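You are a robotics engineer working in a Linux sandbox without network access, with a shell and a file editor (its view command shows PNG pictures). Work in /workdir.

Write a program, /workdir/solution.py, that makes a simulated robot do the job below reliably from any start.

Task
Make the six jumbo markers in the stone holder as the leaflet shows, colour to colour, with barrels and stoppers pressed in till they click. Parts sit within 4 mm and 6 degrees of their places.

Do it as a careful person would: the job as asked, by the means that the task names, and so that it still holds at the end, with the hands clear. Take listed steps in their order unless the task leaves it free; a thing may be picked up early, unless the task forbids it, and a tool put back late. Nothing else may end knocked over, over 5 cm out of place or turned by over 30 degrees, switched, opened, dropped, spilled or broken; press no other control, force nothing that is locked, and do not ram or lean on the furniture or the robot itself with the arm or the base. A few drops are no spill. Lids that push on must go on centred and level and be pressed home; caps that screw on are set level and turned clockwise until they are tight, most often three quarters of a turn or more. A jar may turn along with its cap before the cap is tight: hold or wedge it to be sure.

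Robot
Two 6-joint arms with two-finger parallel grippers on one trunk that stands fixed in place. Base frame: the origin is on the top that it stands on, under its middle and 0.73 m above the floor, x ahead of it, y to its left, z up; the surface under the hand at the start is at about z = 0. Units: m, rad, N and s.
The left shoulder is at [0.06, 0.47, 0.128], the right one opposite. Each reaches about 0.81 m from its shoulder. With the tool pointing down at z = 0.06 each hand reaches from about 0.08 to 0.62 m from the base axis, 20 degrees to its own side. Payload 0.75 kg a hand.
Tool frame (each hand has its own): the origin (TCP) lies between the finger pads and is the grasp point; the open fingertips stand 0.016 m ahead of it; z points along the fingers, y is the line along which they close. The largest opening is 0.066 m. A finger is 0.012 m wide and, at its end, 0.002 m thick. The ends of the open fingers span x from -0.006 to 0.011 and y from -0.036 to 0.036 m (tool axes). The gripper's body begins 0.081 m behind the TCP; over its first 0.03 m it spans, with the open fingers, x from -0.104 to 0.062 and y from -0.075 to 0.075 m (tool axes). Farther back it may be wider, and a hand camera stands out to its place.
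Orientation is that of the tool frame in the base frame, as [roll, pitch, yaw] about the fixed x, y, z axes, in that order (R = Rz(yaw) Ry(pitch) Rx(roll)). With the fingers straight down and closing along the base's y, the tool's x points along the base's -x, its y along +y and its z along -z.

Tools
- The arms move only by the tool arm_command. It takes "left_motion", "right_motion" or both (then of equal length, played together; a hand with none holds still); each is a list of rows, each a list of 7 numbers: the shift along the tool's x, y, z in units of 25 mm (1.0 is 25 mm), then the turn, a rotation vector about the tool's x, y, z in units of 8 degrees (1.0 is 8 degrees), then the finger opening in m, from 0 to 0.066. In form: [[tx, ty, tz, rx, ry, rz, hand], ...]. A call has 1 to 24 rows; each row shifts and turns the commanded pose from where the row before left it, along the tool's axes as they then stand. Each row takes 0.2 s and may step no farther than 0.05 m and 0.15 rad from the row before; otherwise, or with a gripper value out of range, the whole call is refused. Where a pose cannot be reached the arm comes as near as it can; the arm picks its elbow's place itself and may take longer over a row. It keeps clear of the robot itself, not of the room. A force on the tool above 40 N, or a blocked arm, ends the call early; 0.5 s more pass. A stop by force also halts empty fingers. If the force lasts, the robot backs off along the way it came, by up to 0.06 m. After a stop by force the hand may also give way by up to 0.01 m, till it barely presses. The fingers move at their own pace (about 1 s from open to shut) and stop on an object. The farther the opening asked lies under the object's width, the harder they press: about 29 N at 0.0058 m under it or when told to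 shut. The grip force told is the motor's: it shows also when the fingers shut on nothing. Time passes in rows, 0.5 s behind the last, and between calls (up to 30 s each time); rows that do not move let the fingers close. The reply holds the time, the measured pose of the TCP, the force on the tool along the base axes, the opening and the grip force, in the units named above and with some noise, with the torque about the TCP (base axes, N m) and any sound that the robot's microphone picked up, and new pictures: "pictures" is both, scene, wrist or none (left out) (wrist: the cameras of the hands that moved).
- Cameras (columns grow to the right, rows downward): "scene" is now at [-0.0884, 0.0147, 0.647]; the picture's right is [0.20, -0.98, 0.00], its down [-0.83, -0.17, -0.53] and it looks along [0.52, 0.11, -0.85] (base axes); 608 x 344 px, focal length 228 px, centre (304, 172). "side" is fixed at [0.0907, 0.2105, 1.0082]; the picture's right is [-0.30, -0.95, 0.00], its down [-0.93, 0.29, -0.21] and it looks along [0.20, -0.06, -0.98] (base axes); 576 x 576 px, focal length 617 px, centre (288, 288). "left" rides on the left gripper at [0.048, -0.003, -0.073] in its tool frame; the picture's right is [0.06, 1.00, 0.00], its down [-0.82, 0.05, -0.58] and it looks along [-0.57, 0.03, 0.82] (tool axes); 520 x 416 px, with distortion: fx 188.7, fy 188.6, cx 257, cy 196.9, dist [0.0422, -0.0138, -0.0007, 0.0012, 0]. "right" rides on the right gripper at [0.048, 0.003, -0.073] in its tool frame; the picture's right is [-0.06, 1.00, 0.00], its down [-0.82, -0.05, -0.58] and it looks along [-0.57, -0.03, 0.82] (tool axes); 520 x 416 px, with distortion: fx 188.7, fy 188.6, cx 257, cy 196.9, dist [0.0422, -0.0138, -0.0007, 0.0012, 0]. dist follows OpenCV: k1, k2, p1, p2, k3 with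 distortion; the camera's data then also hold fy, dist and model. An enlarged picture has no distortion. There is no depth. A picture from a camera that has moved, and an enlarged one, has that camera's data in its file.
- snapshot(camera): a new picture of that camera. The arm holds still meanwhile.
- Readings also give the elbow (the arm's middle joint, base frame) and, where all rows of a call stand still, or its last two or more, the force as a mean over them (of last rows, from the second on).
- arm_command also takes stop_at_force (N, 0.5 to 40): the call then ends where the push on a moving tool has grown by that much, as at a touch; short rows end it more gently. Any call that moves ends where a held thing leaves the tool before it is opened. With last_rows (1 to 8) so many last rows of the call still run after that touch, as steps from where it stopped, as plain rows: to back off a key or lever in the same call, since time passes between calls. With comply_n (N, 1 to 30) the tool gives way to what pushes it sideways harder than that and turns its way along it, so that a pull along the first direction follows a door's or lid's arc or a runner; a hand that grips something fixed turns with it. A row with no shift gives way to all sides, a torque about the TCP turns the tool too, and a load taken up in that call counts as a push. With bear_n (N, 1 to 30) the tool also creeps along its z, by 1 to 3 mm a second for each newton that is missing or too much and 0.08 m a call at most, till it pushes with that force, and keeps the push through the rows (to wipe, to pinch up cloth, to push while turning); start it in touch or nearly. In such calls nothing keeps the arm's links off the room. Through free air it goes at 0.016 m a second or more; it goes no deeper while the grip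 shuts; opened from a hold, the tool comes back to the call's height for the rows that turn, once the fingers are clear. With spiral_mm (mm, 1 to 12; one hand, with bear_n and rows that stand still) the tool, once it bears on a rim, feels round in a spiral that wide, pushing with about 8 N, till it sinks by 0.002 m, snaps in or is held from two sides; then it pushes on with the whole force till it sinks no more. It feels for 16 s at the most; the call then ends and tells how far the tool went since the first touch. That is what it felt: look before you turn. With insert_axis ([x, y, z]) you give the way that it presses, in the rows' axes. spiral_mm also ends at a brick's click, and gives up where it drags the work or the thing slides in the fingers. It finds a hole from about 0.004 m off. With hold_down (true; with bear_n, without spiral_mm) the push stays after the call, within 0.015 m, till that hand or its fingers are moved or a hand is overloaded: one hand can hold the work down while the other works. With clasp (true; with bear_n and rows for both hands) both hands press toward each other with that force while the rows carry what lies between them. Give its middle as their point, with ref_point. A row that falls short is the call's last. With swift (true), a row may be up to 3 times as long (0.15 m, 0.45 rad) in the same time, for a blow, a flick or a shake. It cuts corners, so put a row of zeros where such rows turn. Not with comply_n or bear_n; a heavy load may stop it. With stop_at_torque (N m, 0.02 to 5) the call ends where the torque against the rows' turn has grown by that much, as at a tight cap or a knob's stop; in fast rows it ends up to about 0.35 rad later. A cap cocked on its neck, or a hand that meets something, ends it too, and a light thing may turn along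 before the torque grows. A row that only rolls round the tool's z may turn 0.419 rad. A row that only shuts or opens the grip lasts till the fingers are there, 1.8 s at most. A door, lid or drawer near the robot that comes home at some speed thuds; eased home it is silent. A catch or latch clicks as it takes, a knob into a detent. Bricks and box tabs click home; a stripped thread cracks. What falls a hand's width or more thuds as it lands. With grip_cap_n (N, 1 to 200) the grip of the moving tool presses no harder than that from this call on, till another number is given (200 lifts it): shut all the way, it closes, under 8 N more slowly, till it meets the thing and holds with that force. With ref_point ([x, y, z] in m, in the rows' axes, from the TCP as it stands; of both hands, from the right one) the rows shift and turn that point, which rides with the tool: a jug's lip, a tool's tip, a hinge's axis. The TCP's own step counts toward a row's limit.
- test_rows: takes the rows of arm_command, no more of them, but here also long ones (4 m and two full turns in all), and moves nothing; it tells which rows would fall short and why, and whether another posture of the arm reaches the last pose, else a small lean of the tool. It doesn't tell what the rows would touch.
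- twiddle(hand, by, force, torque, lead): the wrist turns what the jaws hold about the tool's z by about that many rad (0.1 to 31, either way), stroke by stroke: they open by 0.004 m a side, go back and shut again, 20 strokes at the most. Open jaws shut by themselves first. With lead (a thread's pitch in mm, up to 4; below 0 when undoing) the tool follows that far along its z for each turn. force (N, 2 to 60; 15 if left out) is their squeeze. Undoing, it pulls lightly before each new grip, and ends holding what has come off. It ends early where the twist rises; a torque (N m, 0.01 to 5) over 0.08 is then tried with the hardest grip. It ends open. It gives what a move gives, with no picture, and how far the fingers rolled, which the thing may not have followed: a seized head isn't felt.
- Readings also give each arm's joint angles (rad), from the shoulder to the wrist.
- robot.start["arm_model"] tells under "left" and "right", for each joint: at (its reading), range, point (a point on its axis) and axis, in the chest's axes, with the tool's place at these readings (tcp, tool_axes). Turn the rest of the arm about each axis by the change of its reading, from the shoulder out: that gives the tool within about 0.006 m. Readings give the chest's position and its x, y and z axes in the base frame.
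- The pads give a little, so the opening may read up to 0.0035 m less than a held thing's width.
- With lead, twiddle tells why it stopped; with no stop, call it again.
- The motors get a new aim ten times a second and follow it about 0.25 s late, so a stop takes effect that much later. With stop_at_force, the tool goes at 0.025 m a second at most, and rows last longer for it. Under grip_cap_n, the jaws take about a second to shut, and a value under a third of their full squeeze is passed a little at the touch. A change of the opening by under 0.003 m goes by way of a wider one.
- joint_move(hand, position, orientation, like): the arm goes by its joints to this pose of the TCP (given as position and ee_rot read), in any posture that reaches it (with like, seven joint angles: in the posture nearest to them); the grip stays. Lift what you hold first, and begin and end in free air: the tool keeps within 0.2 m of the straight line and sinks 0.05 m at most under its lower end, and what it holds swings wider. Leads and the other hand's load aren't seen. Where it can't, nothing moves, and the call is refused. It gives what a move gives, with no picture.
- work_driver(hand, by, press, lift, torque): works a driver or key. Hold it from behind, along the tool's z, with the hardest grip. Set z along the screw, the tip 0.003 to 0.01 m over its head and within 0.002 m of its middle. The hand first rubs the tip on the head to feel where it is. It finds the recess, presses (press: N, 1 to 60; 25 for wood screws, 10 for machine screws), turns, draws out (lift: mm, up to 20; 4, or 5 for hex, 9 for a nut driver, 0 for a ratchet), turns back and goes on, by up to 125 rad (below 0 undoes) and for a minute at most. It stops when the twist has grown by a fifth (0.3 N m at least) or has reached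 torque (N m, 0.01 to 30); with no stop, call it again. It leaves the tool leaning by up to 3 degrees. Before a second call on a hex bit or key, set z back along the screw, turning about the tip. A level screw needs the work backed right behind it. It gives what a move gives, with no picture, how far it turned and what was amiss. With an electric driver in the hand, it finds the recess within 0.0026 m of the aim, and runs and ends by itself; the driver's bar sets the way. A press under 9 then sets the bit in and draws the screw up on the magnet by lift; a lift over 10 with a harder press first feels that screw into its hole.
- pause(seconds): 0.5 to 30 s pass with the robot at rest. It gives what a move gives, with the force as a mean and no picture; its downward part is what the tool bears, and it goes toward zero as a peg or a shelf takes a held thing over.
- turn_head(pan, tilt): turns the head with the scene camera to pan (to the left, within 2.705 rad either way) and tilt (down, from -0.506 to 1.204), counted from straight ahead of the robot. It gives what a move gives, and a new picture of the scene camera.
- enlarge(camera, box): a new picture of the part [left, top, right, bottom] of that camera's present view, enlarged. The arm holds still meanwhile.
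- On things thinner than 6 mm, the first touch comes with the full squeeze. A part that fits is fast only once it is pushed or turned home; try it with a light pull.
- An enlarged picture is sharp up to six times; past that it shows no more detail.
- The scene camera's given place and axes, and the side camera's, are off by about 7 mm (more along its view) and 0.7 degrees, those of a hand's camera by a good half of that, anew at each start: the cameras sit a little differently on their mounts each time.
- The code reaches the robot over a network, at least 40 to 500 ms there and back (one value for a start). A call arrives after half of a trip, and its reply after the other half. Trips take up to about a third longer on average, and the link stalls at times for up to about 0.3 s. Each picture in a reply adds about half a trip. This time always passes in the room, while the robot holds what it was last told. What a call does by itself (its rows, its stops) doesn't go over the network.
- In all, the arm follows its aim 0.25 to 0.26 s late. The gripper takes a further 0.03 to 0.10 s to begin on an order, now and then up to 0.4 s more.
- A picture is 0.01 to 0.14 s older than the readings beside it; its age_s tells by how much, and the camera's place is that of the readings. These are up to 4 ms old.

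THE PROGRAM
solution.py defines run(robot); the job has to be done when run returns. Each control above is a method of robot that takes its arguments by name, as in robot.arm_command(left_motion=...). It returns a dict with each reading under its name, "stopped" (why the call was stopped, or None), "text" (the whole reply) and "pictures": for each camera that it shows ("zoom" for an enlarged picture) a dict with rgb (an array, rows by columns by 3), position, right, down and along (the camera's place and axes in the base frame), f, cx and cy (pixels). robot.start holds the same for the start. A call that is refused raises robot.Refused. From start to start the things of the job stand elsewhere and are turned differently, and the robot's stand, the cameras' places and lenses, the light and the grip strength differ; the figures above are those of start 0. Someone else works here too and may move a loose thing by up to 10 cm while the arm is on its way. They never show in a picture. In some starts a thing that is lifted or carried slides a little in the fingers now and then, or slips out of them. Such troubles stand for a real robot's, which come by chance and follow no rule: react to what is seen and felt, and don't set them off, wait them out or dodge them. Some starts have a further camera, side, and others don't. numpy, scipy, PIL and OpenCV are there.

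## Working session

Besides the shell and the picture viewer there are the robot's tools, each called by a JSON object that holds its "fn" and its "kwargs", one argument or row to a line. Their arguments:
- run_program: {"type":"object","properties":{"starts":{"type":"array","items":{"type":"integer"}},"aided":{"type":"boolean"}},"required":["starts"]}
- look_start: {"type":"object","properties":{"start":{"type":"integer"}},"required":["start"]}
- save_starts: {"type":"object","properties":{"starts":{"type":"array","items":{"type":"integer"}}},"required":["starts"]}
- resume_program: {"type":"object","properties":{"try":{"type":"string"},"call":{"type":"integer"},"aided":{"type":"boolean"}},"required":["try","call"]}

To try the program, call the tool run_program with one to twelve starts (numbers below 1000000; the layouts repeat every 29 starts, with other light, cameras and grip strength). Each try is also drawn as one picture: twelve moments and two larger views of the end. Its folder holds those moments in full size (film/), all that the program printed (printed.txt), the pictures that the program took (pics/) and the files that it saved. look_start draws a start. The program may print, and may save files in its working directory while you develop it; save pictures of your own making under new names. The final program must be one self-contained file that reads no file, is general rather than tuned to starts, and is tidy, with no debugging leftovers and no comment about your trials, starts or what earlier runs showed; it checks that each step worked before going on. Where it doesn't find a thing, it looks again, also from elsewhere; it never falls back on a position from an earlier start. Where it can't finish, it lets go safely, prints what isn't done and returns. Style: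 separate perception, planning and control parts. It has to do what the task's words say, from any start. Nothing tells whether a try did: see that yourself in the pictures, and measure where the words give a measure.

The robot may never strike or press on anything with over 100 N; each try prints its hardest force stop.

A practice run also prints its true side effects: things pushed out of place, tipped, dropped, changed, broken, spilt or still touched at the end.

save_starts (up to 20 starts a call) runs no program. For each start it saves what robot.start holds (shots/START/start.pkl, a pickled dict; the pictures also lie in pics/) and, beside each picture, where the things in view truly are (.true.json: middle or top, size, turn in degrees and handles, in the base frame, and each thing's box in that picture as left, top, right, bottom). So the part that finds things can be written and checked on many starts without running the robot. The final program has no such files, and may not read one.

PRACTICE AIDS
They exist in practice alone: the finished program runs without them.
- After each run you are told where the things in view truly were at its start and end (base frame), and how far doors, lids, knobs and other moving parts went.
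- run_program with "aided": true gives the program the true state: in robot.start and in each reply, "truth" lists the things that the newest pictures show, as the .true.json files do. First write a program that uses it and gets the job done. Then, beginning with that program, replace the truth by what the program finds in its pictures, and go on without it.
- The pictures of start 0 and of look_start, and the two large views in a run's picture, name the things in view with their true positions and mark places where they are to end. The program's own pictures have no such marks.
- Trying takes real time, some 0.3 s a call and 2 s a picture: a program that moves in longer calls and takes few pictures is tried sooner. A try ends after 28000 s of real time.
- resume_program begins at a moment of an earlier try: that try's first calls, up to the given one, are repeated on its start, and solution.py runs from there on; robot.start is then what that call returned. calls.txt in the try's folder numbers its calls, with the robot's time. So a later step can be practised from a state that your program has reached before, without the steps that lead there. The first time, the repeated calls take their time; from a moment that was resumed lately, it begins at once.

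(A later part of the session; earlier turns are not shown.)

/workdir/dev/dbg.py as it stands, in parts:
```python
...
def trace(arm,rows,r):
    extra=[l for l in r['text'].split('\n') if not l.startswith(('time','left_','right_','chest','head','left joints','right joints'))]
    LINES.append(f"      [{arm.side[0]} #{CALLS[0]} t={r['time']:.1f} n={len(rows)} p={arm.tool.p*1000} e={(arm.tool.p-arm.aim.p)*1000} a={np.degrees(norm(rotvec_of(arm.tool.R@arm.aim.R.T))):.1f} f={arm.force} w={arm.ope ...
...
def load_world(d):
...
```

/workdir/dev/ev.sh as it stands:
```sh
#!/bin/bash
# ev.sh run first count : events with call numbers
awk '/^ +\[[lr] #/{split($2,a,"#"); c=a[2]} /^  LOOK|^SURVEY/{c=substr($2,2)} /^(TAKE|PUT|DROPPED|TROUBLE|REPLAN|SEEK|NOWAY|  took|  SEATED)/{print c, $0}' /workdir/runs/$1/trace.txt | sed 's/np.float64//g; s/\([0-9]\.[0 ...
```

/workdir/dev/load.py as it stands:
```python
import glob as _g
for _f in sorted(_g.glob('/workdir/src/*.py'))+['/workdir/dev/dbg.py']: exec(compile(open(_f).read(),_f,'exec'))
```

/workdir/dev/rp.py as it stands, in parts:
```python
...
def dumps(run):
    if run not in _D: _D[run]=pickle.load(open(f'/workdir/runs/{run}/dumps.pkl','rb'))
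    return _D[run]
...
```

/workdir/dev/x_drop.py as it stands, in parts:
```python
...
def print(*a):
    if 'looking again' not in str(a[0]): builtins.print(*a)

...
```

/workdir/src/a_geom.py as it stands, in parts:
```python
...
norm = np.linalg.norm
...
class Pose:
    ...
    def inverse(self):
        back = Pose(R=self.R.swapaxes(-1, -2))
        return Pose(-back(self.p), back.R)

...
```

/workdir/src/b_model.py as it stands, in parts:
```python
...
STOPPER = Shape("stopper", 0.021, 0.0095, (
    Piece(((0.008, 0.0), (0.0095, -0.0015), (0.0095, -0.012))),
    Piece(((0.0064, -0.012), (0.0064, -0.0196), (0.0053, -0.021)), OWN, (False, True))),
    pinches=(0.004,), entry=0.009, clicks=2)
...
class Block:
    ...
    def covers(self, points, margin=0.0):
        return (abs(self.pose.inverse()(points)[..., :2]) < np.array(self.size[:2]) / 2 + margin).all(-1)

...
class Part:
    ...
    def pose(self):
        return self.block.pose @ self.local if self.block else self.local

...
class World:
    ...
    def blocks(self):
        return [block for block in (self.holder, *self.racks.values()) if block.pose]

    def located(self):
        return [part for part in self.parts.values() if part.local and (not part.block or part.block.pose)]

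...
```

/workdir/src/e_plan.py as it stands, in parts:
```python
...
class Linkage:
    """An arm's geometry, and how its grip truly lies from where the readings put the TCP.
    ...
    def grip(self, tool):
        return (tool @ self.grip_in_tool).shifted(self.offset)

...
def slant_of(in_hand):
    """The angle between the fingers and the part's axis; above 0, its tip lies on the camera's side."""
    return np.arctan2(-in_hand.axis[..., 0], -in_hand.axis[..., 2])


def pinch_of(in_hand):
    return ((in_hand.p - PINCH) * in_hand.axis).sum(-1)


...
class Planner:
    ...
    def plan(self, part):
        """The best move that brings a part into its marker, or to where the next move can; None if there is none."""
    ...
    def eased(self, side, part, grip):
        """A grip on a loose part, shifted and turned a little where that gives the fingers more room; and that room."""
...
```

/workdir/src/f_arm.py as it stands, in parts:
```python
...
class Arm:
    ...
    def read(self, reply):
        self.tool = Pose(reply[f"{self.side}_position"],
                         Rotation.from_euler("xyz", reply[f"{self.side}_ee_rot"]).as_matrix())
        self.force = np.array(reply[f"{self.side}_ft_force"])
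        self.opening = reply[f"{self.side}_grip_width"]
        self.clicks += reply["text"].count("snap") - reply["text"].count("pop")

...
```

```bash
cd /workdir; awk '/TAKE green stopper/{n++} n==2' runs/027_start2026/trace.txt | grep -v '   loose' | sed 's/np.float64//g; s/  */ /g' | cut -c1-150 | head -42; echo ...; dev/ev.sh 027_start2026 900 60 | grep -v SEEK; grep -E "eased|took|TAKE|NOWAY" runs/027_start2025/trace.txt | grep -A12 -m1 NOWAY | cut -c1-120; cat src/d1_survey.py
```

```text
TAKE green stopper left 2.7 [0.22 0.02 0.01] [-0.71 0.71 0. ]
 [r #861 t=1301.3 n=8 p=[219.2 9.8 267.5] e=[ 1.9 -0.9 -0.07] a=0.8 f=[-4.8 -9.5 -4.1] w=33.7] 
 [r #862 t=1307.1 n=25 p=[ 352.9 -455.6 273.8] e=[14.26 22.06 5.73] a=7.7 f=[3.3 0. 2.5] w=33.7] 
 [r #863 t=1308.3 n=25 p=[ 340.3 -478. 264.1] e=[ 1.66 -0.34 -3.97] a=1.3 f=[3.8 0.1 2.5] w=33.7] 
 [l #864 t=1314.1 n=33 p=[319. 165.9 267.2] e=[101.6 124.67 6.18] a=59.5 f=[-2.7 3. -2. ] w=33.8] 
 [l #865 t=1316.9 n=33 p=[215.3 43.6 260.2] e=[-2.1 2.37 -0.82] a=0.3 f=[-0.8 5.5 -2.9] w=33.8] 
 [l #866 t=1319.2 n=7 p=[219.4 38.2 80.4] e=[ 2. -3.03 7.19] a=0.7 f=[ 0.1 -0.6 2.4] w=33.8] 
 LOOK #867 left span 0.016
 found green stopper 0.88 [0.88, 0.88, 0.88, 0.59, 0.45, 0.18]
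 [l #868 t=1322.3 n=2 p=[229.1 29.9 81.9] e=[1.02 1.73 1.45] a=0.8 f=[-0.9 4.4 0.7] w=33.8] 
 [l #869 t=1323.5 n=1 p=[230.2 24.2 64.2] e=[ 2.12 -3.97 8.55] a=1.1 f=[-0.8 -1.2 2.9] w=33.8] 
 LOOK #870 left span 0.006
 measure green stopper 0 0.0 [-0. 0. -0.] [-0.7 0.71 0.01]
 found green stopper 0.0 []
TROUBLE the green stopper is not where it was 
 [l #871 t=1326.9 n=7 p=[230.2 23.7 251.3] e=[-0. -0.5 -9.37] a=1.1 f=[ 0.5 -1.2 -1.7] w=33.8] 
 [l #872 t=1332.6 n=34 p=[371. 360.8 269.6] e=[ 41.94 -103.12 5.72] a=63.5 f=[ 3.6 -1.5 2.9] w=33.8] 
 [l #873 t=1335.6 n=34 p=[330.2 463.7 261.7] e=[ 1.14 -0.22 -2.18] a=1.0 f=[ 3.6 -0.7 2.1] w=33.8] 
SURVEY #878
 block holder [0.29 0.18 0. ] 553 0.92 15
 block core rack [ 0.3 -0.15 0. ] 215 1.0 0
 block barrel rack [0.3 0.42 0. ] 133 0.99 0
 found green stopper 0.99 [0.99, 0.99, 0.99, 0.93, 0.54, 0.3]
 found blue stopper 1.0 [1.0, 0.99, 0.99, 0.65, 0.53, 0.23]
 found purple stopper 1.07 [1.07, 0.72, 0.67, 0.66, 0.6, 0.41, 0.0, 0.0]
NOWAY green stopper [0.19 0.09 0.01] [0.74 0.67 0. ]
SEEK green stopper [0.18 0.09 0.01]
 [l #879 t=1347.2 n=14 p=[290.7 163.1 259.3] e=[-1.92 1.08 -1.66] a=0.6 f=[-3.4 3.9 -3.1] w=65.9] 
 [l #880 t=1348.8 n=3 p=[292.1 161.2 201.1] e=[-0.52 -0.82 5.37] a=1.0 f=[-0.2 -0.2 3.2] w=65.9] 
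 LOOK #881 left span 0.016
 locate holder 475 0.83 [ 0.15 -0.03 -1.6 ] [-0.15 0.26 0.01] 1
 offset left [ 3.24 2.78 -1.65] [-4.93 -0.56 6.45]
 bore green barrel 34 34
 [l #882 t=1352.3 n=5 p=[170.6 115.7 197.6] e=[ 1.23 -2.35 -3.47] a=0.5 f=[ 1.9 -6.2 -0.2] w=65.9] 
 [l #883 t=1353.4 n=1 p=[169.7 117.1 192.5] e=[ 0.33 -0.95 -2.27] a=0.6 f=[ 2.5 -4.7 1.9] w=65.9] 
 LOOK #884 left span 0.016
 found green stopper 0.87 [0.87, 0.87, 0.74, 0.47, 0.47, 0.12]
NOWAY green stopper [0.19 0.09 0.01] [0.73 0.68 0. ]
SEEK green stopper [0.18 0.09 0.01]
 [l #885 t=1356.6 n=1 p=[169.3 117.8 192.9] e=[-0.4 0.7 -3.53] a=0.7 f=[ 0.1 1.1 -2.7] w=65.9] 
 [l #886 t=1358.6 n=5 p=[289.8 164.7 196.8] e=[-3.06 3.02 0.38] a=0.5 f=[-2.8 3.7 -2.6] w=65.9] 
 LOOK #887 left span 0.016
...
902 NOWAY green stopper [0.19 0.09 0.01] [ 0.73 0.69 -0. ]
908 NOWAY green stopper [0.19 0.09 0.01] [ 0.73 0.69 -0. ]
914 NOWAY green stopper [0.19 0.09 0.01] [0.73 0.68 0. ]
920 NOWAY green stopper [0.19 0.09 0.01] [0.73 0.68 0. ]
926 NOWAY green stopper [0.19 0.09 0.01] [ 0.73 0.68 -0. ]
932 NOWAY green stopper [0.19 0.09 0.01] [0.73 0.68 0. ]
938 NOWAY green stopper [0.19 0.09 0.01] [0.73 0.68 0. ]
944 TAKE blue stopper right 1.4 [ 0.47 -0.17 0.02] [-0. 0. 1.]
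961 took blue stopper [-2.16 -0.26 9.16] 42.29 [-0.67 0.01 -0.74]
961 PUT blue stopper right 0.9 final
992 SEATED blue stopper [ 63.7 1.8 152.29] [0.01 0.01 1. ]
992 TAKE purple stopper left 0.8 [0.17 0.1 0.02] [0. 0. 1.]
1009 took purple stopper [-2.55 -0.89 8.14] 18.10 [-0.31 0. -0.95]
1009 PUT purple stopper left 0.2 final
1031 SEATED purple stopper [106.81 -0. 151.78] [-0.01 -0.01 1. ]
1031 TAKE green stopper left 6.5 [0.19 0.09 0.01] [0.73 0.68 0. ]
1048 took green stopper [ 4.87 0.13 11.14] -90.30 [ 1. -0.01 0.01]
1048 PUT green stopper left 0.2 [ 0.24 -0. 0.01]
1066 TAKE green stopper left 4.8 [ 0.24 -0. 0.01] [-0.71 0.71 0. ]
1082 took green stopper [-7.14 -0.3 8.99] 49.12 [-0.76 0.01 -0.65]
1082 PUT green stopper left 1.9 final
1114 SEATED green stopper [ 22.01 -2.57 152.11] [ 0. -0.03 1. ]
NOWAY orange stopper [0.29 0.07 0.01] [0.14 0.99 0.01]
NOWAY orange stopper [0.29 0.07 0.01] [0.17 0.99 0.  ]
NOWAY orange stopper [0.29 0.07 0.01] [0.16 0.99 0.  ]
TAKE orange stopper right 2.0 [0.28 0.06 0.02] [0. 0. 1.]
TAKE orange stopper right 30.8 [0.29 0.07 0.01] [ 0.21  0.98 -0.  ]
  eased [-0.5  1. ] -0.3627980840655563 -3.748639330785153
TAKE orange stopper left 20.9 [0.29 0.07 0.01] [0.22 0.98 0.  ]
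  eased [-1.  1.] -1.025833475170808 -4.8178931361553525
  took orange stopper [-8.24 -0.23 13.36] 124.5864644703662 [-0.82  0.11  0.56]
TAKE orange stopper right 2.7 [ 0.17 -0.02  0.01] [-0.71 -0.71  0.  ]
  eased [0. 1.] 5.292368326547473 3.330037553696962
  took orange stopper [-4.54 -0.    8.24] 48.793539333020874 [-0.75 -0.01 -0.66]
TAKE yellow stopper left 0.2 [0.33 0.01 0.02] [-0. -0.  1.]
# ======================================================================================
# Perception: finding things anywhere in a picture
# ======================================================================================

WORK_AREA = np.array([(0.0, 0.35, 0.0), (0.0, -0.35, 0.0), (0.56, -0.42, 0.0), (0.56, 0.4, 0.0),
                      (0.45, 0.56, 0.14), (0.12, 0.56, 0.14)])
CELL = 0.0035
SIZE_TELLS = 0.2  # up to this distance, a part's size in the picture tells how far off it is
TABLE = np.stack(np.meshgrid(np.arange(-0.02, 0.66, CELL), np.arange(-0.55, 0.62, CELL), 0.0, indexing="ij"), -1)[:, :, 0]
HOLE = Shape("hole", 0.0, 0.0074, (Piece(((0.0074, 0.0), (0.0074, -0.0001)), DARK),))


def sharpened(robot, camera, reply, area):
    """A sharp picture of an area in a camera's present view, put together from four enlargements."""
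    wide = View(reply["pictures"][camera])
    corners, frame = wide.pixels(wide.stated, area), np.array([wide.width, wide.height])
    size = frame * min(0.5, (np.ptp(corners, axis=0) / frame).max() / 2)
    origin = np.clip((corners.min(0) + corners.max(0)) / 2 - size, 0, frame - 2 * size)
    tiles = [[robot.enlarge(camera=camera, box=np.r_[origin + size * (i, j), origin + size * (i + 1, j + 1)].tolist())
              ["pictures"]["zoom"] for i in range(2)] for j in range(2)]
    return View(dict(tiles[0][0], rgb=np.vstack([np.hstack([tile["rgb"] for tile in row]) for row in tiles])))


def overviews(robot):
    """Pictures of the table, each taken when it is asked for: from the head, from the side, and to the left and right."""
    yield sharpened(robot, "scene", robot.turn_head(pan=0.1, tilt=1.0), WORK_AREA)
    if "side" in robot.start["pictures"]:
        yield sharpened(robot, "side", robot.snapshot(camera="side"), WORK_AREA)
    for pan in (0.6, -0.5):
        yield sharpened(robot, "scene", robot.turn_head(pan=pan, tilt=1.0), WORK_AREA @ turn(pan * UP).T)


def end_marks(shape, fit):
    """The merit of what tells a part's ends apart: a barrel's nib, or the light end of a stopper's plug."""
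    pale, dark = ((fit.matched & (fit.outline.kinds == kind)).sum() for kind in (PALE, DARK))
    return {BARREL: min(0.01 * pale, 0.1), CORE: 0.0, STOPPER: np.clip(0.06 * (dark - 5), 0.0, 0.4)}[shape]


class Survey:
    """Brings the world up to date with one picture, taken from a known camera pose."""

    def __init__(self, world, view, camera):
        self.world, self.view, self.camera = world, view, camera

    def update(self, blocks, held):
        """Find these blocks and the parts that are neither fitted nor held; return the blocks that do not show.

        What is hidden keeps its pose.
        """
        world = self.world
        parts = [part for part in world.parts.values() if not part.fitted and part not in held]
        missed = [world.holder] if world.holder in blocks and not self.find_holder() else []
        missed += [rack for shape, rack in world.racks.items() if rack in blocks and not self.find_rack(
            shape, [part for part in parts if part.shape is shape and (part.block is rack or not part.local)])]
        if world.leaflet is None:
            world.leaflet = self.find_leaflet()
        world.bare_spots = self.find_bare_spots()
        for part in parts:
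            if not part.block and world.racks.get(part.shape) not in missed:
                part.put(self.find_loose(part) or part.local)
        return missed

    def likeness(self, shape, top, spots):
        """For each paint and spot: how well a part standing there, with its top at that height, fits the picture."""
        outline = Outline(part_strokes(Part(shape, 0), Pose(), np.array([0.4, 0.0, 0.6]), 800.0))
        outline = outline[(outline.points[:, 2] > -0.05) & (outline.kinds == (DARK if shape is HOLE else 0))]
        outline = outline[::max(1, len(outline) // 16)]
        toward = unit((self.camera.p - spots) * LEVEL)
        across = np.cross(UP, toward)
        score = 0.0
        for sign in (1, -1):
            for x, y, z in outline.points - sign * 0.0025 * outline.outward:
                pixels = self.view.pixels(self.camera, spots * LEVEL + x * toward + y * across + (top + z) * UP)
                score += sign * self.view.lookup(self.view.paints, pixels, slice(None)) * self.view.inside(pixels)
        return score / len(outline)

    # ---------------------------------------------------------------- holder and racks

    def search_block(self, block, maps):
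        """The three poses in which a block's holes collect the most from these maps, one over the table for each hole."""
        best, yaws = np.full(TABLE.shape[:2], -np.inf), np.zeros(TABLE.shape[:2])
        for yaw in np.radians(np.arange(0, 360, 2.5)):
            steps = np.rint(block.holes @ turn(yaw * UP)[:2, :2].T / CELL).astype(int)
            total = sum(np.roll(layer, -step, (0, 1)) for layer, step in zip(maps, steps))
            yaws, best = np.where(total > best, yaw, yaws), np.maximum(total, best)
        if block.pose:
            best[norm(TABLE - block.pose.p, axis=-1) > 0.16] = -np.inf
        for other in self.world.blocks():
            if other is not block and other.size[1] > block.size[1]:  # a small rack's holes also match a large one's
                best[other.covers(TABLE)] = -np.inf
        poses = []
        for _ in range(3):
            cell = np.unravel_index(best.argmax(), best.shape)
            poses.append(on_table(*TABLE[cell][:2], yaws[cell]))
            best[norm(TABLE - TABLE[cell], axis=-1) < 0.015] = -np.inf
        return poses

    def fit_block(self, block, pose):
        """Set a block down near this pose where its outline fits best; return the share of it that fits."""
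        block.pose = pose
        things = self.world.with_parts(block)
        middle = pose.p + UP * np.mean([block.size[2]] + [part.local.p[2] for part in things[1:]])
        fit = fit_camera(self.view, self.camera, lambda camera: world_outline(self.view, camera, self.world, things),
                         (0.01, 0.01, 0.01, 0.01, 0.01, 0.05), (6, 4, 3, 2), middle)
        moved = self.camera @ fit.camera.inverse()
        block.pose = on_table(*at_height(self.camera.p, moved(middle), middle[2])[:2], (moved @ pose).yaw)
        note("  block", block.name, block.pose.p, fit.count(), round(fit.share(), 2), len(things) - 1)  # DEV
        return fit.share() if fit.count() > 40 else 0.0

    def find_holder(self):
        holder, before = self.world.holder, self.world.holder.pose
        if before and self.fit_block(holder, before) > 0.65:
            return True
        maps = self.likeness(CAP, FITTED_TOP[CAP], TABLE)[:6]
        for part in self.world.with_parts(holder)[1:]:
            if part.fitted and part.shape is not CAP:
                maps[part.colour] += self.likeness(part.shape, FITTED_TOP[part.shape], TABLE)[part.colour]
        found = self.fit_block(holder, self.search_block(holder, maps)[0]) > 0.4
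        holder.pose = holder.pose if found else before
        return found

    def fill_rack(self, shape, parts, pose):
        """See which of these parts stand in which holes of their rack if it has this pose, and fit it."""
        rack = self.world.racks[shape]
        spots = pose(np.c_[rack.holes, np.zeros(len(rack.holes))]) + lattice((0.004, 0.002), (0.004, 0.002), (0, 1))[:, None]
        likeness = self.likeness(shape, RACKED_TOP[shape], spots).max(1)[[part.colour for part in parts]]
        for part in parts:
            part.put(None)
        for row, hole in zip(*linear_sum_assignment(-likeness)):
            if likeness[row, hole] > 0.4:
                parts[row].stand_in(rack, hole, RACKED_TOP[shape])
        return self.fit_block(rack, pose)

    def find_rack(self, shape, parts):
        rack = self.world.racks[shape]
        before = rack.pose
        if before and self.fill_rack(shape, parts, before) > 0.65:
            return True
        layer = 0.7 * self.likeness(HOLE, rack.size[2], TABLE)[DARK]
        if parts:
            layer = np.maximum(layer, self.likeness(shape, RACKED_TOP[shape], TABLE)[[p.colour for p in parts]].max(0))
        pose = max(self.search_block(rack, [layer] * len(rack.holes)), key=lambda pose: self.fill_rack(shape, parts, pose))
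        found = self.fill_rack(shape, parts, pose) > 0.4
        if not found:
            rack.pose = before
            for part in parts:
                part.put(None)
        return found

    # ---------------------------------------------------------------- loose parts

    def seeds(self, part, area):
        """Spots of the table or of a block's top where the part's paint shows and nothing known explains it."""
        cells = TABLE + part.shape.radius * UP
        pixels = self.view.pixels(self.camera, cells)
        paint = self.view.lookup(self.view.paints, pixels, part.colour) * self.view.shows(self.camera, cells)
        painted = paint > 0.2
        for other in self.world.located():
            if other is not part:
                swell = 0.004 if other.colour == part.colour else 0.001
                paint[painted] *= ~hidden(cells[painted], self.camera.p, solids_of([other]), swell=swell)
        blobs = cv2.blur(paint, (3, 3)) - cv2.blur(paint, (13, 13))
        blobs[~area] = 0
        for _ in range(4):
            if blobs.max() < 0.3:
                break
            point = cells.reshape(-1, 3)[blobs.argmax()]
            blobs[norm(cells - point, axis=-1) < 0.025] = 0
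            yield point * LEVEL
            for block in self.world.blocks():
                for height in {block.size[2], block.rim}:
                    above = at_height(self.camera.p, point, point[2] + height)
                    if block.covers(above):
                        yield above - point[2] * UP

    def guesses(self, part, spot):
        """The few ways of standing or lying near a spot that suit the part's paint best."""
        shape, scored = part.shape, []
        for axis in (*level_directions(24), *{BARREL: [-UP], CORE: [UP], STOPPER: [UP, -UP]}[shape]):
            pose = resting(shape, spot, axis)
            shifts = lattice((0.01, 0.002), (0.01, 0.002), (shape.length / 2, 0.002)) @ pose.R.T
            outline = part_outline(self.view, self.camera, part, pose)
            shift, score = best_shift(self.view, self.camera, outline, shifts[abs(shifts[:, 2]) < 0.001], 0.0015)
            scored.append((score + abs(axis[2]), pose.shifted(shift)))
        return [pose for _, pose in sorted(scored, key=lambda entry: -entry[0])[:6]]

    def try_pose(self, part, pose):
        """Fit a loose part from this pose on: the fit's merit and the pose."""
        view, camera = self.view, self.camera
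        height = pose(part.shape.tip / 2)[2]
        shifts = lattice((0.0028, 0.0007), (0.0028, 0.0007), (0.0, 1.0)) @ attitude(pose.p - camera.p).T
        pose = pose.shifted(best_shift(view, camera, part_outline(view, camera, part, pose), shifts, 0.0008)[0])
        fitted, fit = fit_part(view, camera, part, pose, (0.005, 0.005, 0.005, 0.01, 0.01, 0.2), pose(part.shape.tip / 2),
                               lambda outline: visible(view, camera, self.world, outline, part))
        seen = len(fit.outline) / max(len(part_outline(view, camera, part, fitted)), 1)
        usual = np.interp(pose.axis[2], (-1, 0, 1), (-0.2, 0.0, 0.1)) * (0.4 if part.fallen else 1.0)
        middle = fitted(part.shape.tip / 2)
        note("   loose", part.name, pose.p * 1000, pose.axis, fit.count(), round(fit.share(), 2), round(seen, 2), (middle[2] - height) * 1000)  # DEV
        if norm(middle - camera.p) > SIZE_TELLS:
            fitted = fitted.shifted(at_height(camera.p, middle, height) - middle)
        merit = fit.share() * min(1.0, 0.4 + seen) + usual + end_marks(part.shape, fit) - 2 * abs(middle[2] - height)
        return merit * (fit.count() >= 12), fitted

    def find_loose(self, part, near=None):
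        """The pose of a part that stands or lies about, or None. Unless it is sought near a spot, its doubted places count less."""
        area = ~self.world.behind_leaflet(TABLE)
        if near is not None:
            area &= norm((TABLE - near) * LEVEL, axis=-1) < 0.13
        tries = [self.try_pose(part, pose) for spot in self.seeds(part, area) for pose in self.guesses(part, spot)]
        if near is None:
            tries = [(merit - 0.2 * sum(norm(pose(part.shape.tip / 2) - spot) < 0.025 for spot in part.not_at), pose)
                     for merit, pose in tries]
        merit, pose = max(tries, key=lambda entry: entry[0], default=(0.0, None))
        note("  found", part.name, round(merit, 2), sorted([round(float(t[0]), 2) for t in tries])[::-1][:8])  # DEV
        return pose if merit > 0.6 else None

    # ---------------------------------------------------------------- surroundings

    def find_leaflet(self):
        """The ends of the foot of the leaflet, a large white sheet that stands behind the work."""
        pixels = self.view.pixels(self.camera, TABLE)
        saturation, value = (self.view.lookup(image, pixels) for image in (self.view.saturation, self.view.value))
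        shown = self.view.inside(pixels)
        white = shown & (saturation < 0.6 * np.median(saturation[shown])) & (value > 0.85 * np.median(value[shown]))
        white &= (TABLE[..., 0] > 0.25) & (abs(TABLE[..., 1]) < 0.5)
        if self.world.holder.pose:
            white &= ~self.world.holder.covers(TABLE, 0.03)
        white = cv2.morphologyEx(white.astype(np.uint8), cv2.MORPH_CLOSE, np.ones((3, 3)))
        _, labels, stats, _ = cv2.connectedComponentsWithStats(cv2.morphologyEx(white, cv2.MORPH_OPEN, np.ones((5, 5))))
        if len(stats) < 2 or stats[1:, cv2.CC_STAT_AREA].max() * CELL ** 2 < 0.01:
            return None
        sheet = labels == 1 + stats[1:, cv2.CC_STAT_AREA].argmax()
        rim = cv2.convexHull(TABLE[sheet][:, :2].astype(np.float32))[:, 0].astype(float)
        sides = np.roll(rim, -1, 0) - rim
        foot = unit(sides[np.argmax(-sides[:, 1])])
        back = np.array([-foot[1], foot[0]])
        low = rim[rim @ back < (rim @ back).min() + 0.03] @ foot
        return np.array([np.r_[(rim @ back).min() * back + end * foot, 0.0] for end in (low.min(), low.max())])

    def find_bare_spots(self):
        """Spots in front of the robot round which the picture shows nothing but the table's own colour."""
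        pixels = self.view.pixels(self.camera, TABLE)
        colour = self.view.lookup(self.view.smooth, pixels)
        tint = colour / (colour.sum(-1, keepdims=True) + 1e-3)
        shown = self.view.inside(pixels)
        plain = shown & (norm(tint - np.median(tint[shown], axis=0), axis=-1) < 0.06)
        bare = cv2.erode(plain.astype(np.uint8), np.ones((21, 21)))
        return TABLE[::7, ::7][bare[::7, ::7] > 0]
```

```bash
cd /workdir; export OMP_NUM_THREADS=1 OPENBLAS_NUM_THREADS=1; cat > /tmp/feas2.py <<'E'
exec(open('/workdir/dev/rp.py').read())
import time
def case(run,name,after):
    ds=[d for d in dumps(run) if d['kind']=='look']
    L={s:Linkage(next(d['shoulder'] for d in ds if d['side']==s)) for s in('left','right')}
    d=[d for d in ds if d['call']<=after and d['world']['parts'][name][2] is not None][-1]
    for pinches in ((0.004,),(0.005,),(0.004,0.007),(0.004,0.009)):
        object.__setattr__(STOPPER,'pinches',pinches); out=[]
        for n in range(4):
            w=load_world(d['world']); p=w.named[name]; p.not_at=(np.zeros(3),)*n
            t=time.time(); m=Planner(w,L).plan(p)
            if m:
                h=m.grip.inverse()@p.pose
                out.append(f'{m.side[0]} {m.cost:.1f} s{np.degrees(slant_of(h)):.0f} p{pinch_of(h)*1000:.0f} room {Planner(w,L).eased(m.side,p,m.grip)[1]*1000:.1f} {time.time()-t:.0f}s')
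            else: out.append('-')
        print(run,d['call'],pinches,out)
    print('  gaps',[(b.name,(abs(b.pose.inverse()(p.pose(STOPPER.tip/2))[:2])-np.array(b.size[:2])/2)*1000) for b in w.blocks() if b.covers(p.pose.p,0.06)],p.pose.p,p.pose.axis,[(q.name,q.pose.p) for q in w.located() if q is not p and q.shape is STOPPER and norm(q.pose.p-p.pose.p)<0.06])
case('027_start2025','orange stopper',643)
case('027_start2025','orange stopper',700)
case('027_start2039','purple stopper',3047)
case('027_start2026','green stopper',990)
E
time python3 /tmp/feas2.py
```

```text
027_start2025 643 (0.004,) ['-', '-', '-', 'r 33.2 s125 p4 room -1.1 1s']Traceback (most recent call last):
  File "/tmp/feas2.py", line 18, in <module>
    case('027_start2025','orange stopper',643)
    ~~~~^^^^^^^^^^^^^^^^^^^^^^^^^^^^^^^^^^^^^^
  File "/tmp/feas2.py", line 11, in case
    t=time.time(); m=Planner(w,L).plan(p)
                     ~~~~~~~~~~~~~~~~~^^^
  File "/workdir/src/e_plan.py", line 280, in plan
    sides, final, ways = list(self.linkages), self.world.final_seat(part), holds(part.shape)
                                              ~~~~~~~~~~~~~~~~~~~~~^^^^^^
  File "/workdir/src/b_model.py", line 219, in final_seat
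    host, shape = self.host(part), part.shape
                  ~~~~~~~~~^^^^^^
  File "/workdir/src/b_model.py", line 211, in host
    return self.parts[GOES_INTO[part.shape], part.colour]
                      ~~~~~~~~~^^^^^^^^^^^^
KeyError: Shape(name='stopper', length=0.021, radius=0.0095, pieces=(Piece(corners=((0.008, 0.0), (0.0095, -0.0015), (0.0095, -0.012)), look=-1, ends=(True, True)), Piece(corners=((0.0064, -0.012), (0.0064, -0.0196), (0.0053, -0.021)), look=-1, ends=(False, True))), bore=0.0, pinches=(0.005,), entry=0.009, clicks=2)

real	0m2.165s
user	0m1.755s
sys	0m0.234s
```

```bash
cd /workdir; export OMP_NUM_THREADS=1 OPENBLAS_NUM_THREADS=1; sed -i "s/object.__setattr__(STOPPER,'pinches',pinches); out=\[\]/out=[]; globals()['holds']=lambda shape,P=pinches: H(dataclasses.replace(shape,pinches=P))/; s/^import time/import time,dataclasses; H=holds/" /tmp/feas2.py; time python3 /tmp/feas2.py
```

```text
027_start2025 643 (0.004,) ['-', '-', '-', 'r 33.2 s125 p4 room -1.1 1s']
027_start2025 643 (0.005,) ['-', '-', 'r 24.4 s125 p5 room -0.1 1s', 'r 24.4 s125 p5 room -0.1 1s']
027_start2025 643 (0.004, 0.007) ['r 12.7 s125 p7 room 1.9 2s', 'r 12.7 s125 p7 room 1.9 2s', 'r 12.7 s125 p7 room 1.9 2s', 'r 12.7 s125 p7 room 1.9 2s']
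027_start2025 643 (0.004, 0.009) ['r 9.0 s125 p9 room 3.5 2s', 'r 9.0 s125 p9 room 3.5 2s', 'r 9.0 s125 p9 room 3.5 2s', 'r 9.0 s125 p9 room 3.5 2s']
  gaps [('holder', array([-25.78,  12.46]))] [0.29 0.07 0.01] [0.14 0.99 0.01] []
027_start2025 699 (0.004,) ['-', '-', '-', 'r 28.1 s125 p4 room -1.0 1s']
027_start2025 699 (0.005,) ['-', '-', 'r 20.4 s125 p5 room -0.0 1s', 'r 20.4 s125 p5 room -0.0 1s']
027_start2025 699 (0.004, 0.007) ['r 10.9 s125 p7 room 2.0 2s', 'r 10.9 s125 p7 room 2.0 2s', 'r 10.9 s125 p7 room 2.0 2s', 'r 10.9 s125 p7 room 2.0 2s']
027_start2025 699 (0.004, 0.009) ['r 8.9 s125 p9 room 4.0 2s', 'r 8.9 s125 p9 room 4.0 2s', 'r 8.9 s125 p9 room 4.0 2s', 'r 8.9 s125 p9 room 4.0 2s']
  gaps [('holder', array([-27.47,  11.98]))] [0.29 0.07 0.01] [0.19 0.98 0.  ] []
027_start2039 3047 (0.004,) ['-', '-', '-', 'r 28.0 s125 p4 room -2.5 2s']
027_start2039 3047 (0.005,) ['-', '-', '-', 'r 28.0 s125 p5 room -2.5 2s']
027_start2039 3047 (0.004, 0.007) ['-', '-', '-', 'r 27.9 s125 p7 room -2.5 3s']
027_start2039 3047 (0.004, 0.009) ['-', '-', '-', 'r 27.9 s125 p9 room -2.5 3s']
  gaps [('holder', array([ 25.47, -24.46])), ('core rack', array([ 25.53, -50.01]))] [ 0.3  -0.1   0.01] [-0.03  1.   -0.  ] []
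027_start2026 969 (0.004,) ['-', '-', '-', '-']
027_start2026 969 (0.005,) ['-', '-', '-', '-']
027_start2026 969 (0.004, 0.007) ['-', '-', '-', '-']
027_start2026 969 (0.004, 0.009) ['-', '-', '-', '-']
  gaps [] [0.19 0.09 0.01] [0.73 0.68 0.  ] [('purple stopper', array([0.17, 0.1 , 0.02]))]
real	0m53.857s
user	0m50.327s
sys	0m3.284s
```

```bash
cd /workdir; awk '/TAKE red stopper/{n++} /TAKE orange stopper/{n=0} n' runs/027_start2033/trace.txt | grep -v '   loose' | sed 's/np.float64//g; s/  */ /g' | cut -c1-140 | awk '/took/{f=1} f' | grep -v offset | head -130 | awk '/SURVEY/{s=1} s&&/PUT/{s=0} !s'
```

```text
 took red stopper [-4.89 0.07 5.49] 33.61582464849777 [-0.55 -0. -0.83]
 [l #609 t=797.1 n=1 p=[341.2 -88.4 28.5] e=[ 1.91 4.09 -7.1 ] a=1.0 f=[-2.4 3. -2.3] w=17.5] 
 [l #610 t=798.0 n=1 p=[339.8 -86.5 28.5] e=[ 0.72 6.06 -19.1 ] a=2.0 f=[ 0.7 -1.8 -4.8] w=17.5] 
 [l #611 t=799.0 n=1 p=[342. -89.7 41. ] e=[ 2.15 4.26 -18.6 ] a=2.0 f=[ 0.9 -1. -4.6] w=17.5] 
 [l #612 t=800.0 n=1 p=[339.6 -89.4 53.4] e=[ 0.52 3.72 -18.2 ] a=1.9 f=[ 0.4 -2. -4.2] w=17.5] 
 [l #613 t=800.9 n=1 p=[339.4 -89.6 64.8] e=[ -0.59 2.89 -18.8 ] a=2.0 f=[ 1.2 -1.1 -4.3] w=17.5] 
PUT red stopper left 0.2 final
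 [l #614 t=802.8 n=5 p=[339.5 -89.4 211.5] e=[ 0.1 0.2 -1.77] a=0.5 f=[-4.4 7.5 -3.5] w=17.5] 
 [l #615 t=806.7 n=16 p=[298.5 138.3 212.5] e=[ 0.93 -0.14 -0.84] a=0.5 f=[ 2.7 -4.7 1.6] w=17.5] 
 LOOK #616 left span 0.016
 held kept red stopper 29 0.43 [-11.22 0.41 18.28] 43.01 [ 3.11 0.47 33.63]
 held moved red stopper 29 0.5 [-3.18 -0.12 0.27] 35.19 [ 8.92 -0.04 17.43]
 locate holder 323 0.93 [-1.96 0.13 0.11] [ 0.01 -0.44 0.46] 1
 [l #617 t=809.7 n=2 p=[330.3 121.8 212. ] e=[-2.44 6.43 -0.55] a=0.5 f=[-2.7 3.8 -1.8] w=17.5] 
 [l #618 t=810.6 n=1 p=[332.4 117.6 202.9] e=[-0.34 2.23 6.03] a=0.7 f=[-0.1 0.4 1.5] w=17.5] 
 LOOK #619 left span 0.006
 held kept red stopper 15 0.33 [ 0.55 0.01 -8.04] 32.74 [11.91 0.19 9.62]
 held moved red stopper 27 0.55 [-2.71 0.31 17.59] 1.64 [-2.11 0.52 38.58]
REPLAN put
PUT red stopper left 0.2 final
 [l #620 t=812.8 n=1 p=[330.5 120.2 201.4] e=[-1.9 2.6 -8.62] a=1.2 f=[ 0.1 -0.9 -4. ] w=17.4] 
 [l #621 t=814.0 n=2 p=[301.4 135.5 209.4] e=[ 1. -1.05 -0.61] a=0.4 f=[ 3.3 -4.6 0.6] w=17.4] 
 LOOK #622 left span 0.016
 held kept red stopper 30 0.52 [-3.16 -0.17 0.4 ] 34.73 [ 8.8 -0.07 17.66]
 held moved red stopper 30 0.52 [-3.26 -0.24 0.51] 35.09 [ 8.81 -0.06 17.7 ]
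 locate holder 282 0.88 [-1.57 -0.12 -0.63] [-0.01 -0.52 0.88] 1
 [l #623 t=816.9 n=2 p=[328.3 119.7 210. ] e=[-4.1 4.9 0.62] a=0.3 f=[-2.9 4.2 -1.2] w=17.5] 
 [l #624 t=817.9 n=1 p=[329.8 115.8 204.4] e=[-2.6 1. 6.48] a=0.7 f=[ 0.1 -1.4 2.5] w=17.4] 
 LOOK #625 left span 0.006
 held kept red stopper 26 0.46 [-2.37 -0.51 -1.77] 34.85 [ 9.63 -0.36 15.46]
 held moved red stopper 28 0.49 [-3.11 -0.5 -0.19] 35.7 [ 9.15 -0.27 16.86]
 locate holder 200 0.98 [ 0.3 -0.22 0.33] [ 0.24 0. -0.44] 1
 measure red barrel 143 0.99 [-0.12 0.13 0.02] [-0.01 0. 1. ]
 [l #626 t=820.3 n=1 p=[334.4 114.1 186.6] e=[-1.88 0.15 7.9 ] a=0.6 f=[-0.1 -1.1 3.5] w=17.5] 
 [l #627 t=821.2 n=1 p=[334.9 114.2 177.4] e=[-1.27 -0.13 8.12] a=0.6 f=[0.5 0. 3.2] w=17.4] 
 [l #628 t=822.2 n=1 p=[334.7 115.3 172.1] e=[-1.11 0.64 7.18] a=0.6 f=[ 0.1 -0.1 2.4] w=17.4] 
 [l #629 t=823.2 n=1 p=[335.1 114.7 169.9] e=[-0.44 0.27 6.98] a=0.6 f=[-0.6 -1.2 2.7] w=17.4] 
 lowered 0 [-0.93 0.14 -0.43]
 LOOK #630 left span 0.006
 held kept red stopper 11 0.22 [-2.37 -0.51 -1.77] 34.85 [ 9.63 -0.36 15.46]
 held moved red stopper 20 0.44 [-1.18 -0.16 -3.74] 32.0 [ 9.95 -0. 14.07]
 locate holder 240 0.92 [ 0.6 -0.63 0.22] [ 0.15 -0.09 0.01] 1
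 measure red barrel 144 0.95 [-0.06 -0.71 0.04] [-0.01 -0. 1. ]
 [l #631 t=825.6 n=1 p=[335.4 115.4 165.5] e=[0.7 1.85 7.02] a=0.8 f=[0.1 0.3 2.8] w=17.4] 
 [l #632 t=826.6 n=1 p=[335.6 114.6 164.4] e=[2.03 2.53 7.93] a=0.9 f=[0.1 1.6 5. ] w=17.4] 
 [l #633 t=827.5 n=1 p=[335.3 113.2 164.6] e=[ 3.08 1.85 10.13] a=1.3 f=[ 1.3 -0.2 6.7] w=17.4] 
 [l #634 t=828.6 n=1 p=[335.1 112.6 164.2] e=[ 4.06 0.65 11.73] a=1.5 f=[1.6 0. 8.8] w=17.4] 
REPLAN put
TROUBLE the left hand met something on its way down 
 [l #635 t=830.2 n=4 p=[336.3 114.3 257.2] e=[ 1.2 1.7 -7.69] a=1.1 f=[ 0.9 -1.6 -2.8] w=17.5] 
 [l #636 t=833.8 n=14 p=[335. 461. 264.4] e=[ 3.65 -1.32 -0.25] a=0.7 f=[4.6 0.1 1.6] w=17.5] 
PUT red stopper left 0.5 final
 [l #642 t=850.3 n=19 p=[339.1 144. 266.7] e=[-1.45 5.43 2.23] a=0.7 f=[-4.5 3.3 -3.9] w=17.4] 
 [l #643 t=851.5 n=2 p=[341.4 141.1 212.8] e=[0.85 2.53 6.2 ] a=0.7 f=[ 1.3 -0.3 2. ] w=17.5] 
 LOOK #644 left span 0.016
 held kept red stopper 42 0.72 [-4.39 0.03 3.21] 35.91 [ 7.92 0.17 20.22]
 held moved red stopper 41 0.71 [-4.25 0.05 2.89] 36.83 [ 8.34 -0.02 19.7 ]
 locate holder 480 0.83 [ 0.13 -6.4 1.71] [-0.23 0.2 -0.6 ] 1
 [l #645 t=854.2 n=1 p=[331. 121.2 215.5] e=[-1.65 2.5 2.58] a=0.6 f=[-1.4 1.9 0.4] w=17.5] 
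 [l #646 t=855.2 n=1 p=[332.8 118.4 202.5] e=[ 0.15 -0.3 6.76] a=0.8 f=[0.9 0. 2.2] w=17.5] 
 LOOK #647 left span 0.006
 held kept red stopper 48 0.86 [-4.24 -0.06 2.72] 35.19 [ 7.86 0.02 19.88]
 locate holder 351 0.88 [2.44 0.89 0.08] [-0.09 0.41 -0.43] 1
 measure red barrel 140 1.0 [ 0.23 -1.2 0.12] [ 0. -0. 1.]
 [l #648 t=857.4 n=1 p=[331.6 116.7 183.5] e=[ 0.14 -0.1 6.53] a=0.9 f=[1. 0.3 2.3] w=17.5] 
 [l #649 t=858.4 n=1 p=[332.2 117.5 174.5] e=[0.73 0.95 5.94] a=0.7 f=[1.3 0.4 2.1] w=17.4] 
 [l #650 t=859.3 n=1 p=[330.9 117.3 171.7] e=[0.04 2.05 6.58] a=0.7 f=[ 1.5 -1. 3. ] w=17.4] 
 [l #651 t=860.3 n=1 p=[332.1 116.4 168.9] e=[0.67 2.3 5.78] a=0.7 f=[0.2 0.2 2.3] w=17.4] 
 lowered 0 [-0.57 -0.39 -0.66]
 LOOK #652 left span 0.006
 held kept red stopper 26 0.53 [-4.24 -0.06 2.72] 35.19 [ 7.87 0.03 19.88]
 held moved red stopper 40 0.78 [-4.45 0.1 3.13] 36.3 [ 7.98 0.45 20.05]
 locate holder 379 0.85 [-1.14 -1.16 -1.1 ] [ 0.12 -0. 0.33] 1
 measure red barrel 138 0.96 [-0.2 -0.67 -0.09] [ 0. -0.01 1. ]
 [l #653 t=863.2 n=1 p=[332.1 115.5 166.2] e=[0.92 1.26 6.27] a=0.8 f=[ 0.5 -0.1 2.4] w=17.4] 
 [l #654 t=864.2 n=1 p=[331.5 116. 164.4] e=[0.81 0.62 6.47] a=0.7 f=[ 1.7 -0.1 3.4] w=17.4] 
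 [l #655 t=865.1 n=1 p=[331. 115.9 162. ] e=[0.26 0.17 6.07] a=0.8 f=[ 0.4 -1.2 2.6] w=17.4] 
 lowered 0 [0.6 0.8 1.12]
 [l #656 t=866.1 n=1 p=[329.4 116.9 171.4] e=[-1.64 0.77 -8.53] a=1.0 f=[ 1. -0.8 -3. ] w=17.4] 
 [l #657 t=867.1 n=1 p=[331.1 117.4 172.1] e=[-2.43 1.74 -3.29] a=0.7 f=[-1.5 1.8 -1.3] w=17.4] 
 [l #658 t=868.0 n=1 p=[333.6 116.2 172.7] e=[-0.82 1.44 2.25] a=0.3 f=[-1.1 0.6 0.7] w=17.4] 
 [l #659 t=869.0 n=1 p=[333.9 115.6 170.6] e=[1.14 0.5 5.41] a=0.6 f=[ 1.8 -0.7 1.6] w=17.4] 
 [l #660 t=870.0 n=1 p=[332.5 117.1 164.3] e=[1.76 1.02 3.23] a=0.4 f=[ 2.3 -1.4 1.4] w=17.4] 
 lowered 1 [-0.79 -0.48 -1.18]
 depth -2.7 push -0.6 tip [0.79 0.47 2.68] top [ 0.5 -0.03 2.67]
 [l #661 t=870.9 n=1 p=[332.4 117. 162.8] e=[2.06 1.14 4.73] a=0.6 f=[1.5 0.1 2.6] w=17.4] 
 depth -1.2 push 0.6 tip [0.76 0.3 1.18] top [ 0.41 -0.14 1.17]
 [l #662 t=871.9 n=1 p=[331.9 117.3 160. ] e=[1.94 1.58 4.93] a=0.7 f=[ 1.6 -0.4 2.8] w=17.4] 
 depth 1.6 push 0.8 tip [ 0.3 0.59 -1.62] top [-0.08 0.16 -1.63]
 [l #663 t=872.9 n=1 p=[332. 117.3 158.4] e=[2.18 1.84 6.33] a=0.7 f=[0.9 1.5 3.3] w=17.4] 
 depth 3.2 push 1.3 tip [ 0.42 0.59 -3.22] top [ 0.02 0.16 -3.23]
 [l #664 t=873.8 n=1 p=[332. 116.2 157.8] e=[2.37 0.99 8.73] a=1.0 f=[1.9 0.5 5. ] w=17.4] 
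 depth 3.8 push 3.0 tip [ 0.49 -0.65 -3.8 ] top [ 0.03 -0.95 -3.81]
 [l #665 t=874.8 n=1 p=[332.1 115.7 156.2] e=[ 2.83 -0.17 10.08] a=1.7 f=[-1.4 1.4 6.4] w=17.5] 
 depth 5.4 push 4.4 tip [ 0.54 -1.24 -5.39] top [ 0.12 -1.46 -5.4 ]
 [l #666 t=875.9 n=1 p=[331.2 116.3 153.7] e=[ 2.33 -0.77 10.51] a=1.5 f=[-3.1 2.4 6.3] w=17.6] heard: snap
 depth 7.9 push 4.3 tip [-0.64 -0.39 -7.91] top [-0.82 -0.83 -7.92]
 [l #667 t=877.0 n=2 p=[332.7 115.4 153. ] e=[ 2.88 -0.06 5.63] a=0.7 f=[ 2.9 -0.2 5.2] w=17.4] 
 [l #668 t=879.2 n=1 p=[332.8 115.5 153.1] e=[2.98 0.04 5.73] a=0.7 f=[-1.2 0.9 -0.3] w=34.3] 
 [l #669 t=880.4 n=2 p=[328.8 118.9 185.7] e=[-1.02 3.44 -7.53] a=0.8 f=[ 0.5 -1.2 -3.6] w=34.3] 
 LOOK #670 left span 0.006
 locate holder 340 0.79 [0.71 0.77 1.63] [ 0.03 0.13 -0.13] 1
 measure red stopper 44 0.9 [ 0.7 -2.24 0.06] [ 0.01 -0.02 1. ]
 SEATED red stopper [-106.23 4.09 152.53] [-0.01 0.02 1. ]
CLICKS red stopper [2, 1, 1, 1, 1, 1] True
```

```bash
cd /workdir; cat > dev/heldstats.py <<'E'
import sys,os,numpy as np
np.set_printoptions(precision=2,suppress=True)
for batch in sys.argv[1:]:
    S={}; low=[]
    for run in sorted(os.listdir('runs')):
        if run[:3]!=batch: continue
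        n=0
        for l in open(f'runs/{run}/trace.txt'):
            if l.startswith('PUT'): n=0
            if l.startswith('  LOOK'): call=l.split()[1]
            if 'held kept' in l and 'stopper' in l:
                w=l.split(); n+=1
                if n<=2:
                    S.setdefault(w[2],[]).append(float(w[5]))
                    if float(w[5])<0.6: low.append(f'{run[9:]}{call}{w[2][:2]}:{w[5]}')
    print(batch,{k:np.percentile(v,[0,10,50]) for k,v in S.items()}); print('  ',' '.join(low))
E
python3 dev/heldstats.py 019 022 025 026 027
```

```text
019 {'red': array([0.48, 0.8 , 0.92]), 'orange': array([0.66, 0.72, 0.84]), 'yellow': array([0.61, 0.72, 0.83]), 'green': array([0.73, 0.79, 0.89]), 'blue': array([0.71, 0.83, 0.89]), 'purple': array([0.69, 0.79, 0.93])}
   1035#662re:0.48
022 {'red': array([0.61, 0.83, 0.91]), 'orange': array([0.38, 0.76, 0.84]), 'yellow': array([0.66, 0.82, 0.88]), 'green': array([0.73, 0.8 , 0.89]), 'blue': array([0.62, 0.74, 0.89]), 'purple': array([0.61, 0.82, 0.94])}
   1068#701or:0.38
025 {'red': array([0.6 , 0.77, 0.91]), 'orange': array([0.69, 0.75, 0.83]), 'yellow': array([0.75, 0.78, 0.88]), 'green': array([0.52, 0.61, 0.89]), 'blue': array([0.72, 0.82, 0.9 ]), 'purple': array([0.78, 0.79, 0.91])}
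   2018#823gr:0.52 2018#859gr:0.59 2018#891gr:0.58
026 {'red': array([0.89, 0.91, 0.94]), 'orange': array([0.75, 0.77, 0.8 ]), 'yellow': array([0.67, 0.73, 0.84]), 'green': array([0.81, 0.84, 0.94]), 'blue': array([0.81, 0.84, 0.89]), 'purple': array([0.57, 0.68, 0.77])}
   2010#906pu:0.57
027 {'red': array([0.33, 0.51, 0.88]), 'orange': array([0.49, 0.7 , 0.88]), 'yellow': array([0.76, 0.78, 0.86]), 'green': array([0.7 , 0.81, 0.93]), 'blue': array([0.53, 0.8 , 0.86]), 'purple': array([0.47, 0.61, 0.89])}
   2025#757or:0.52 2027#775bl:0.53 2032#666or:0.49 2033#616re:0.43 2033#619re:0.33 2033#622re:0.52 2033#625re:0.46 2039#3128pu:0.47 2039#3131pu:0.47 2039#3145pu:0.5
```

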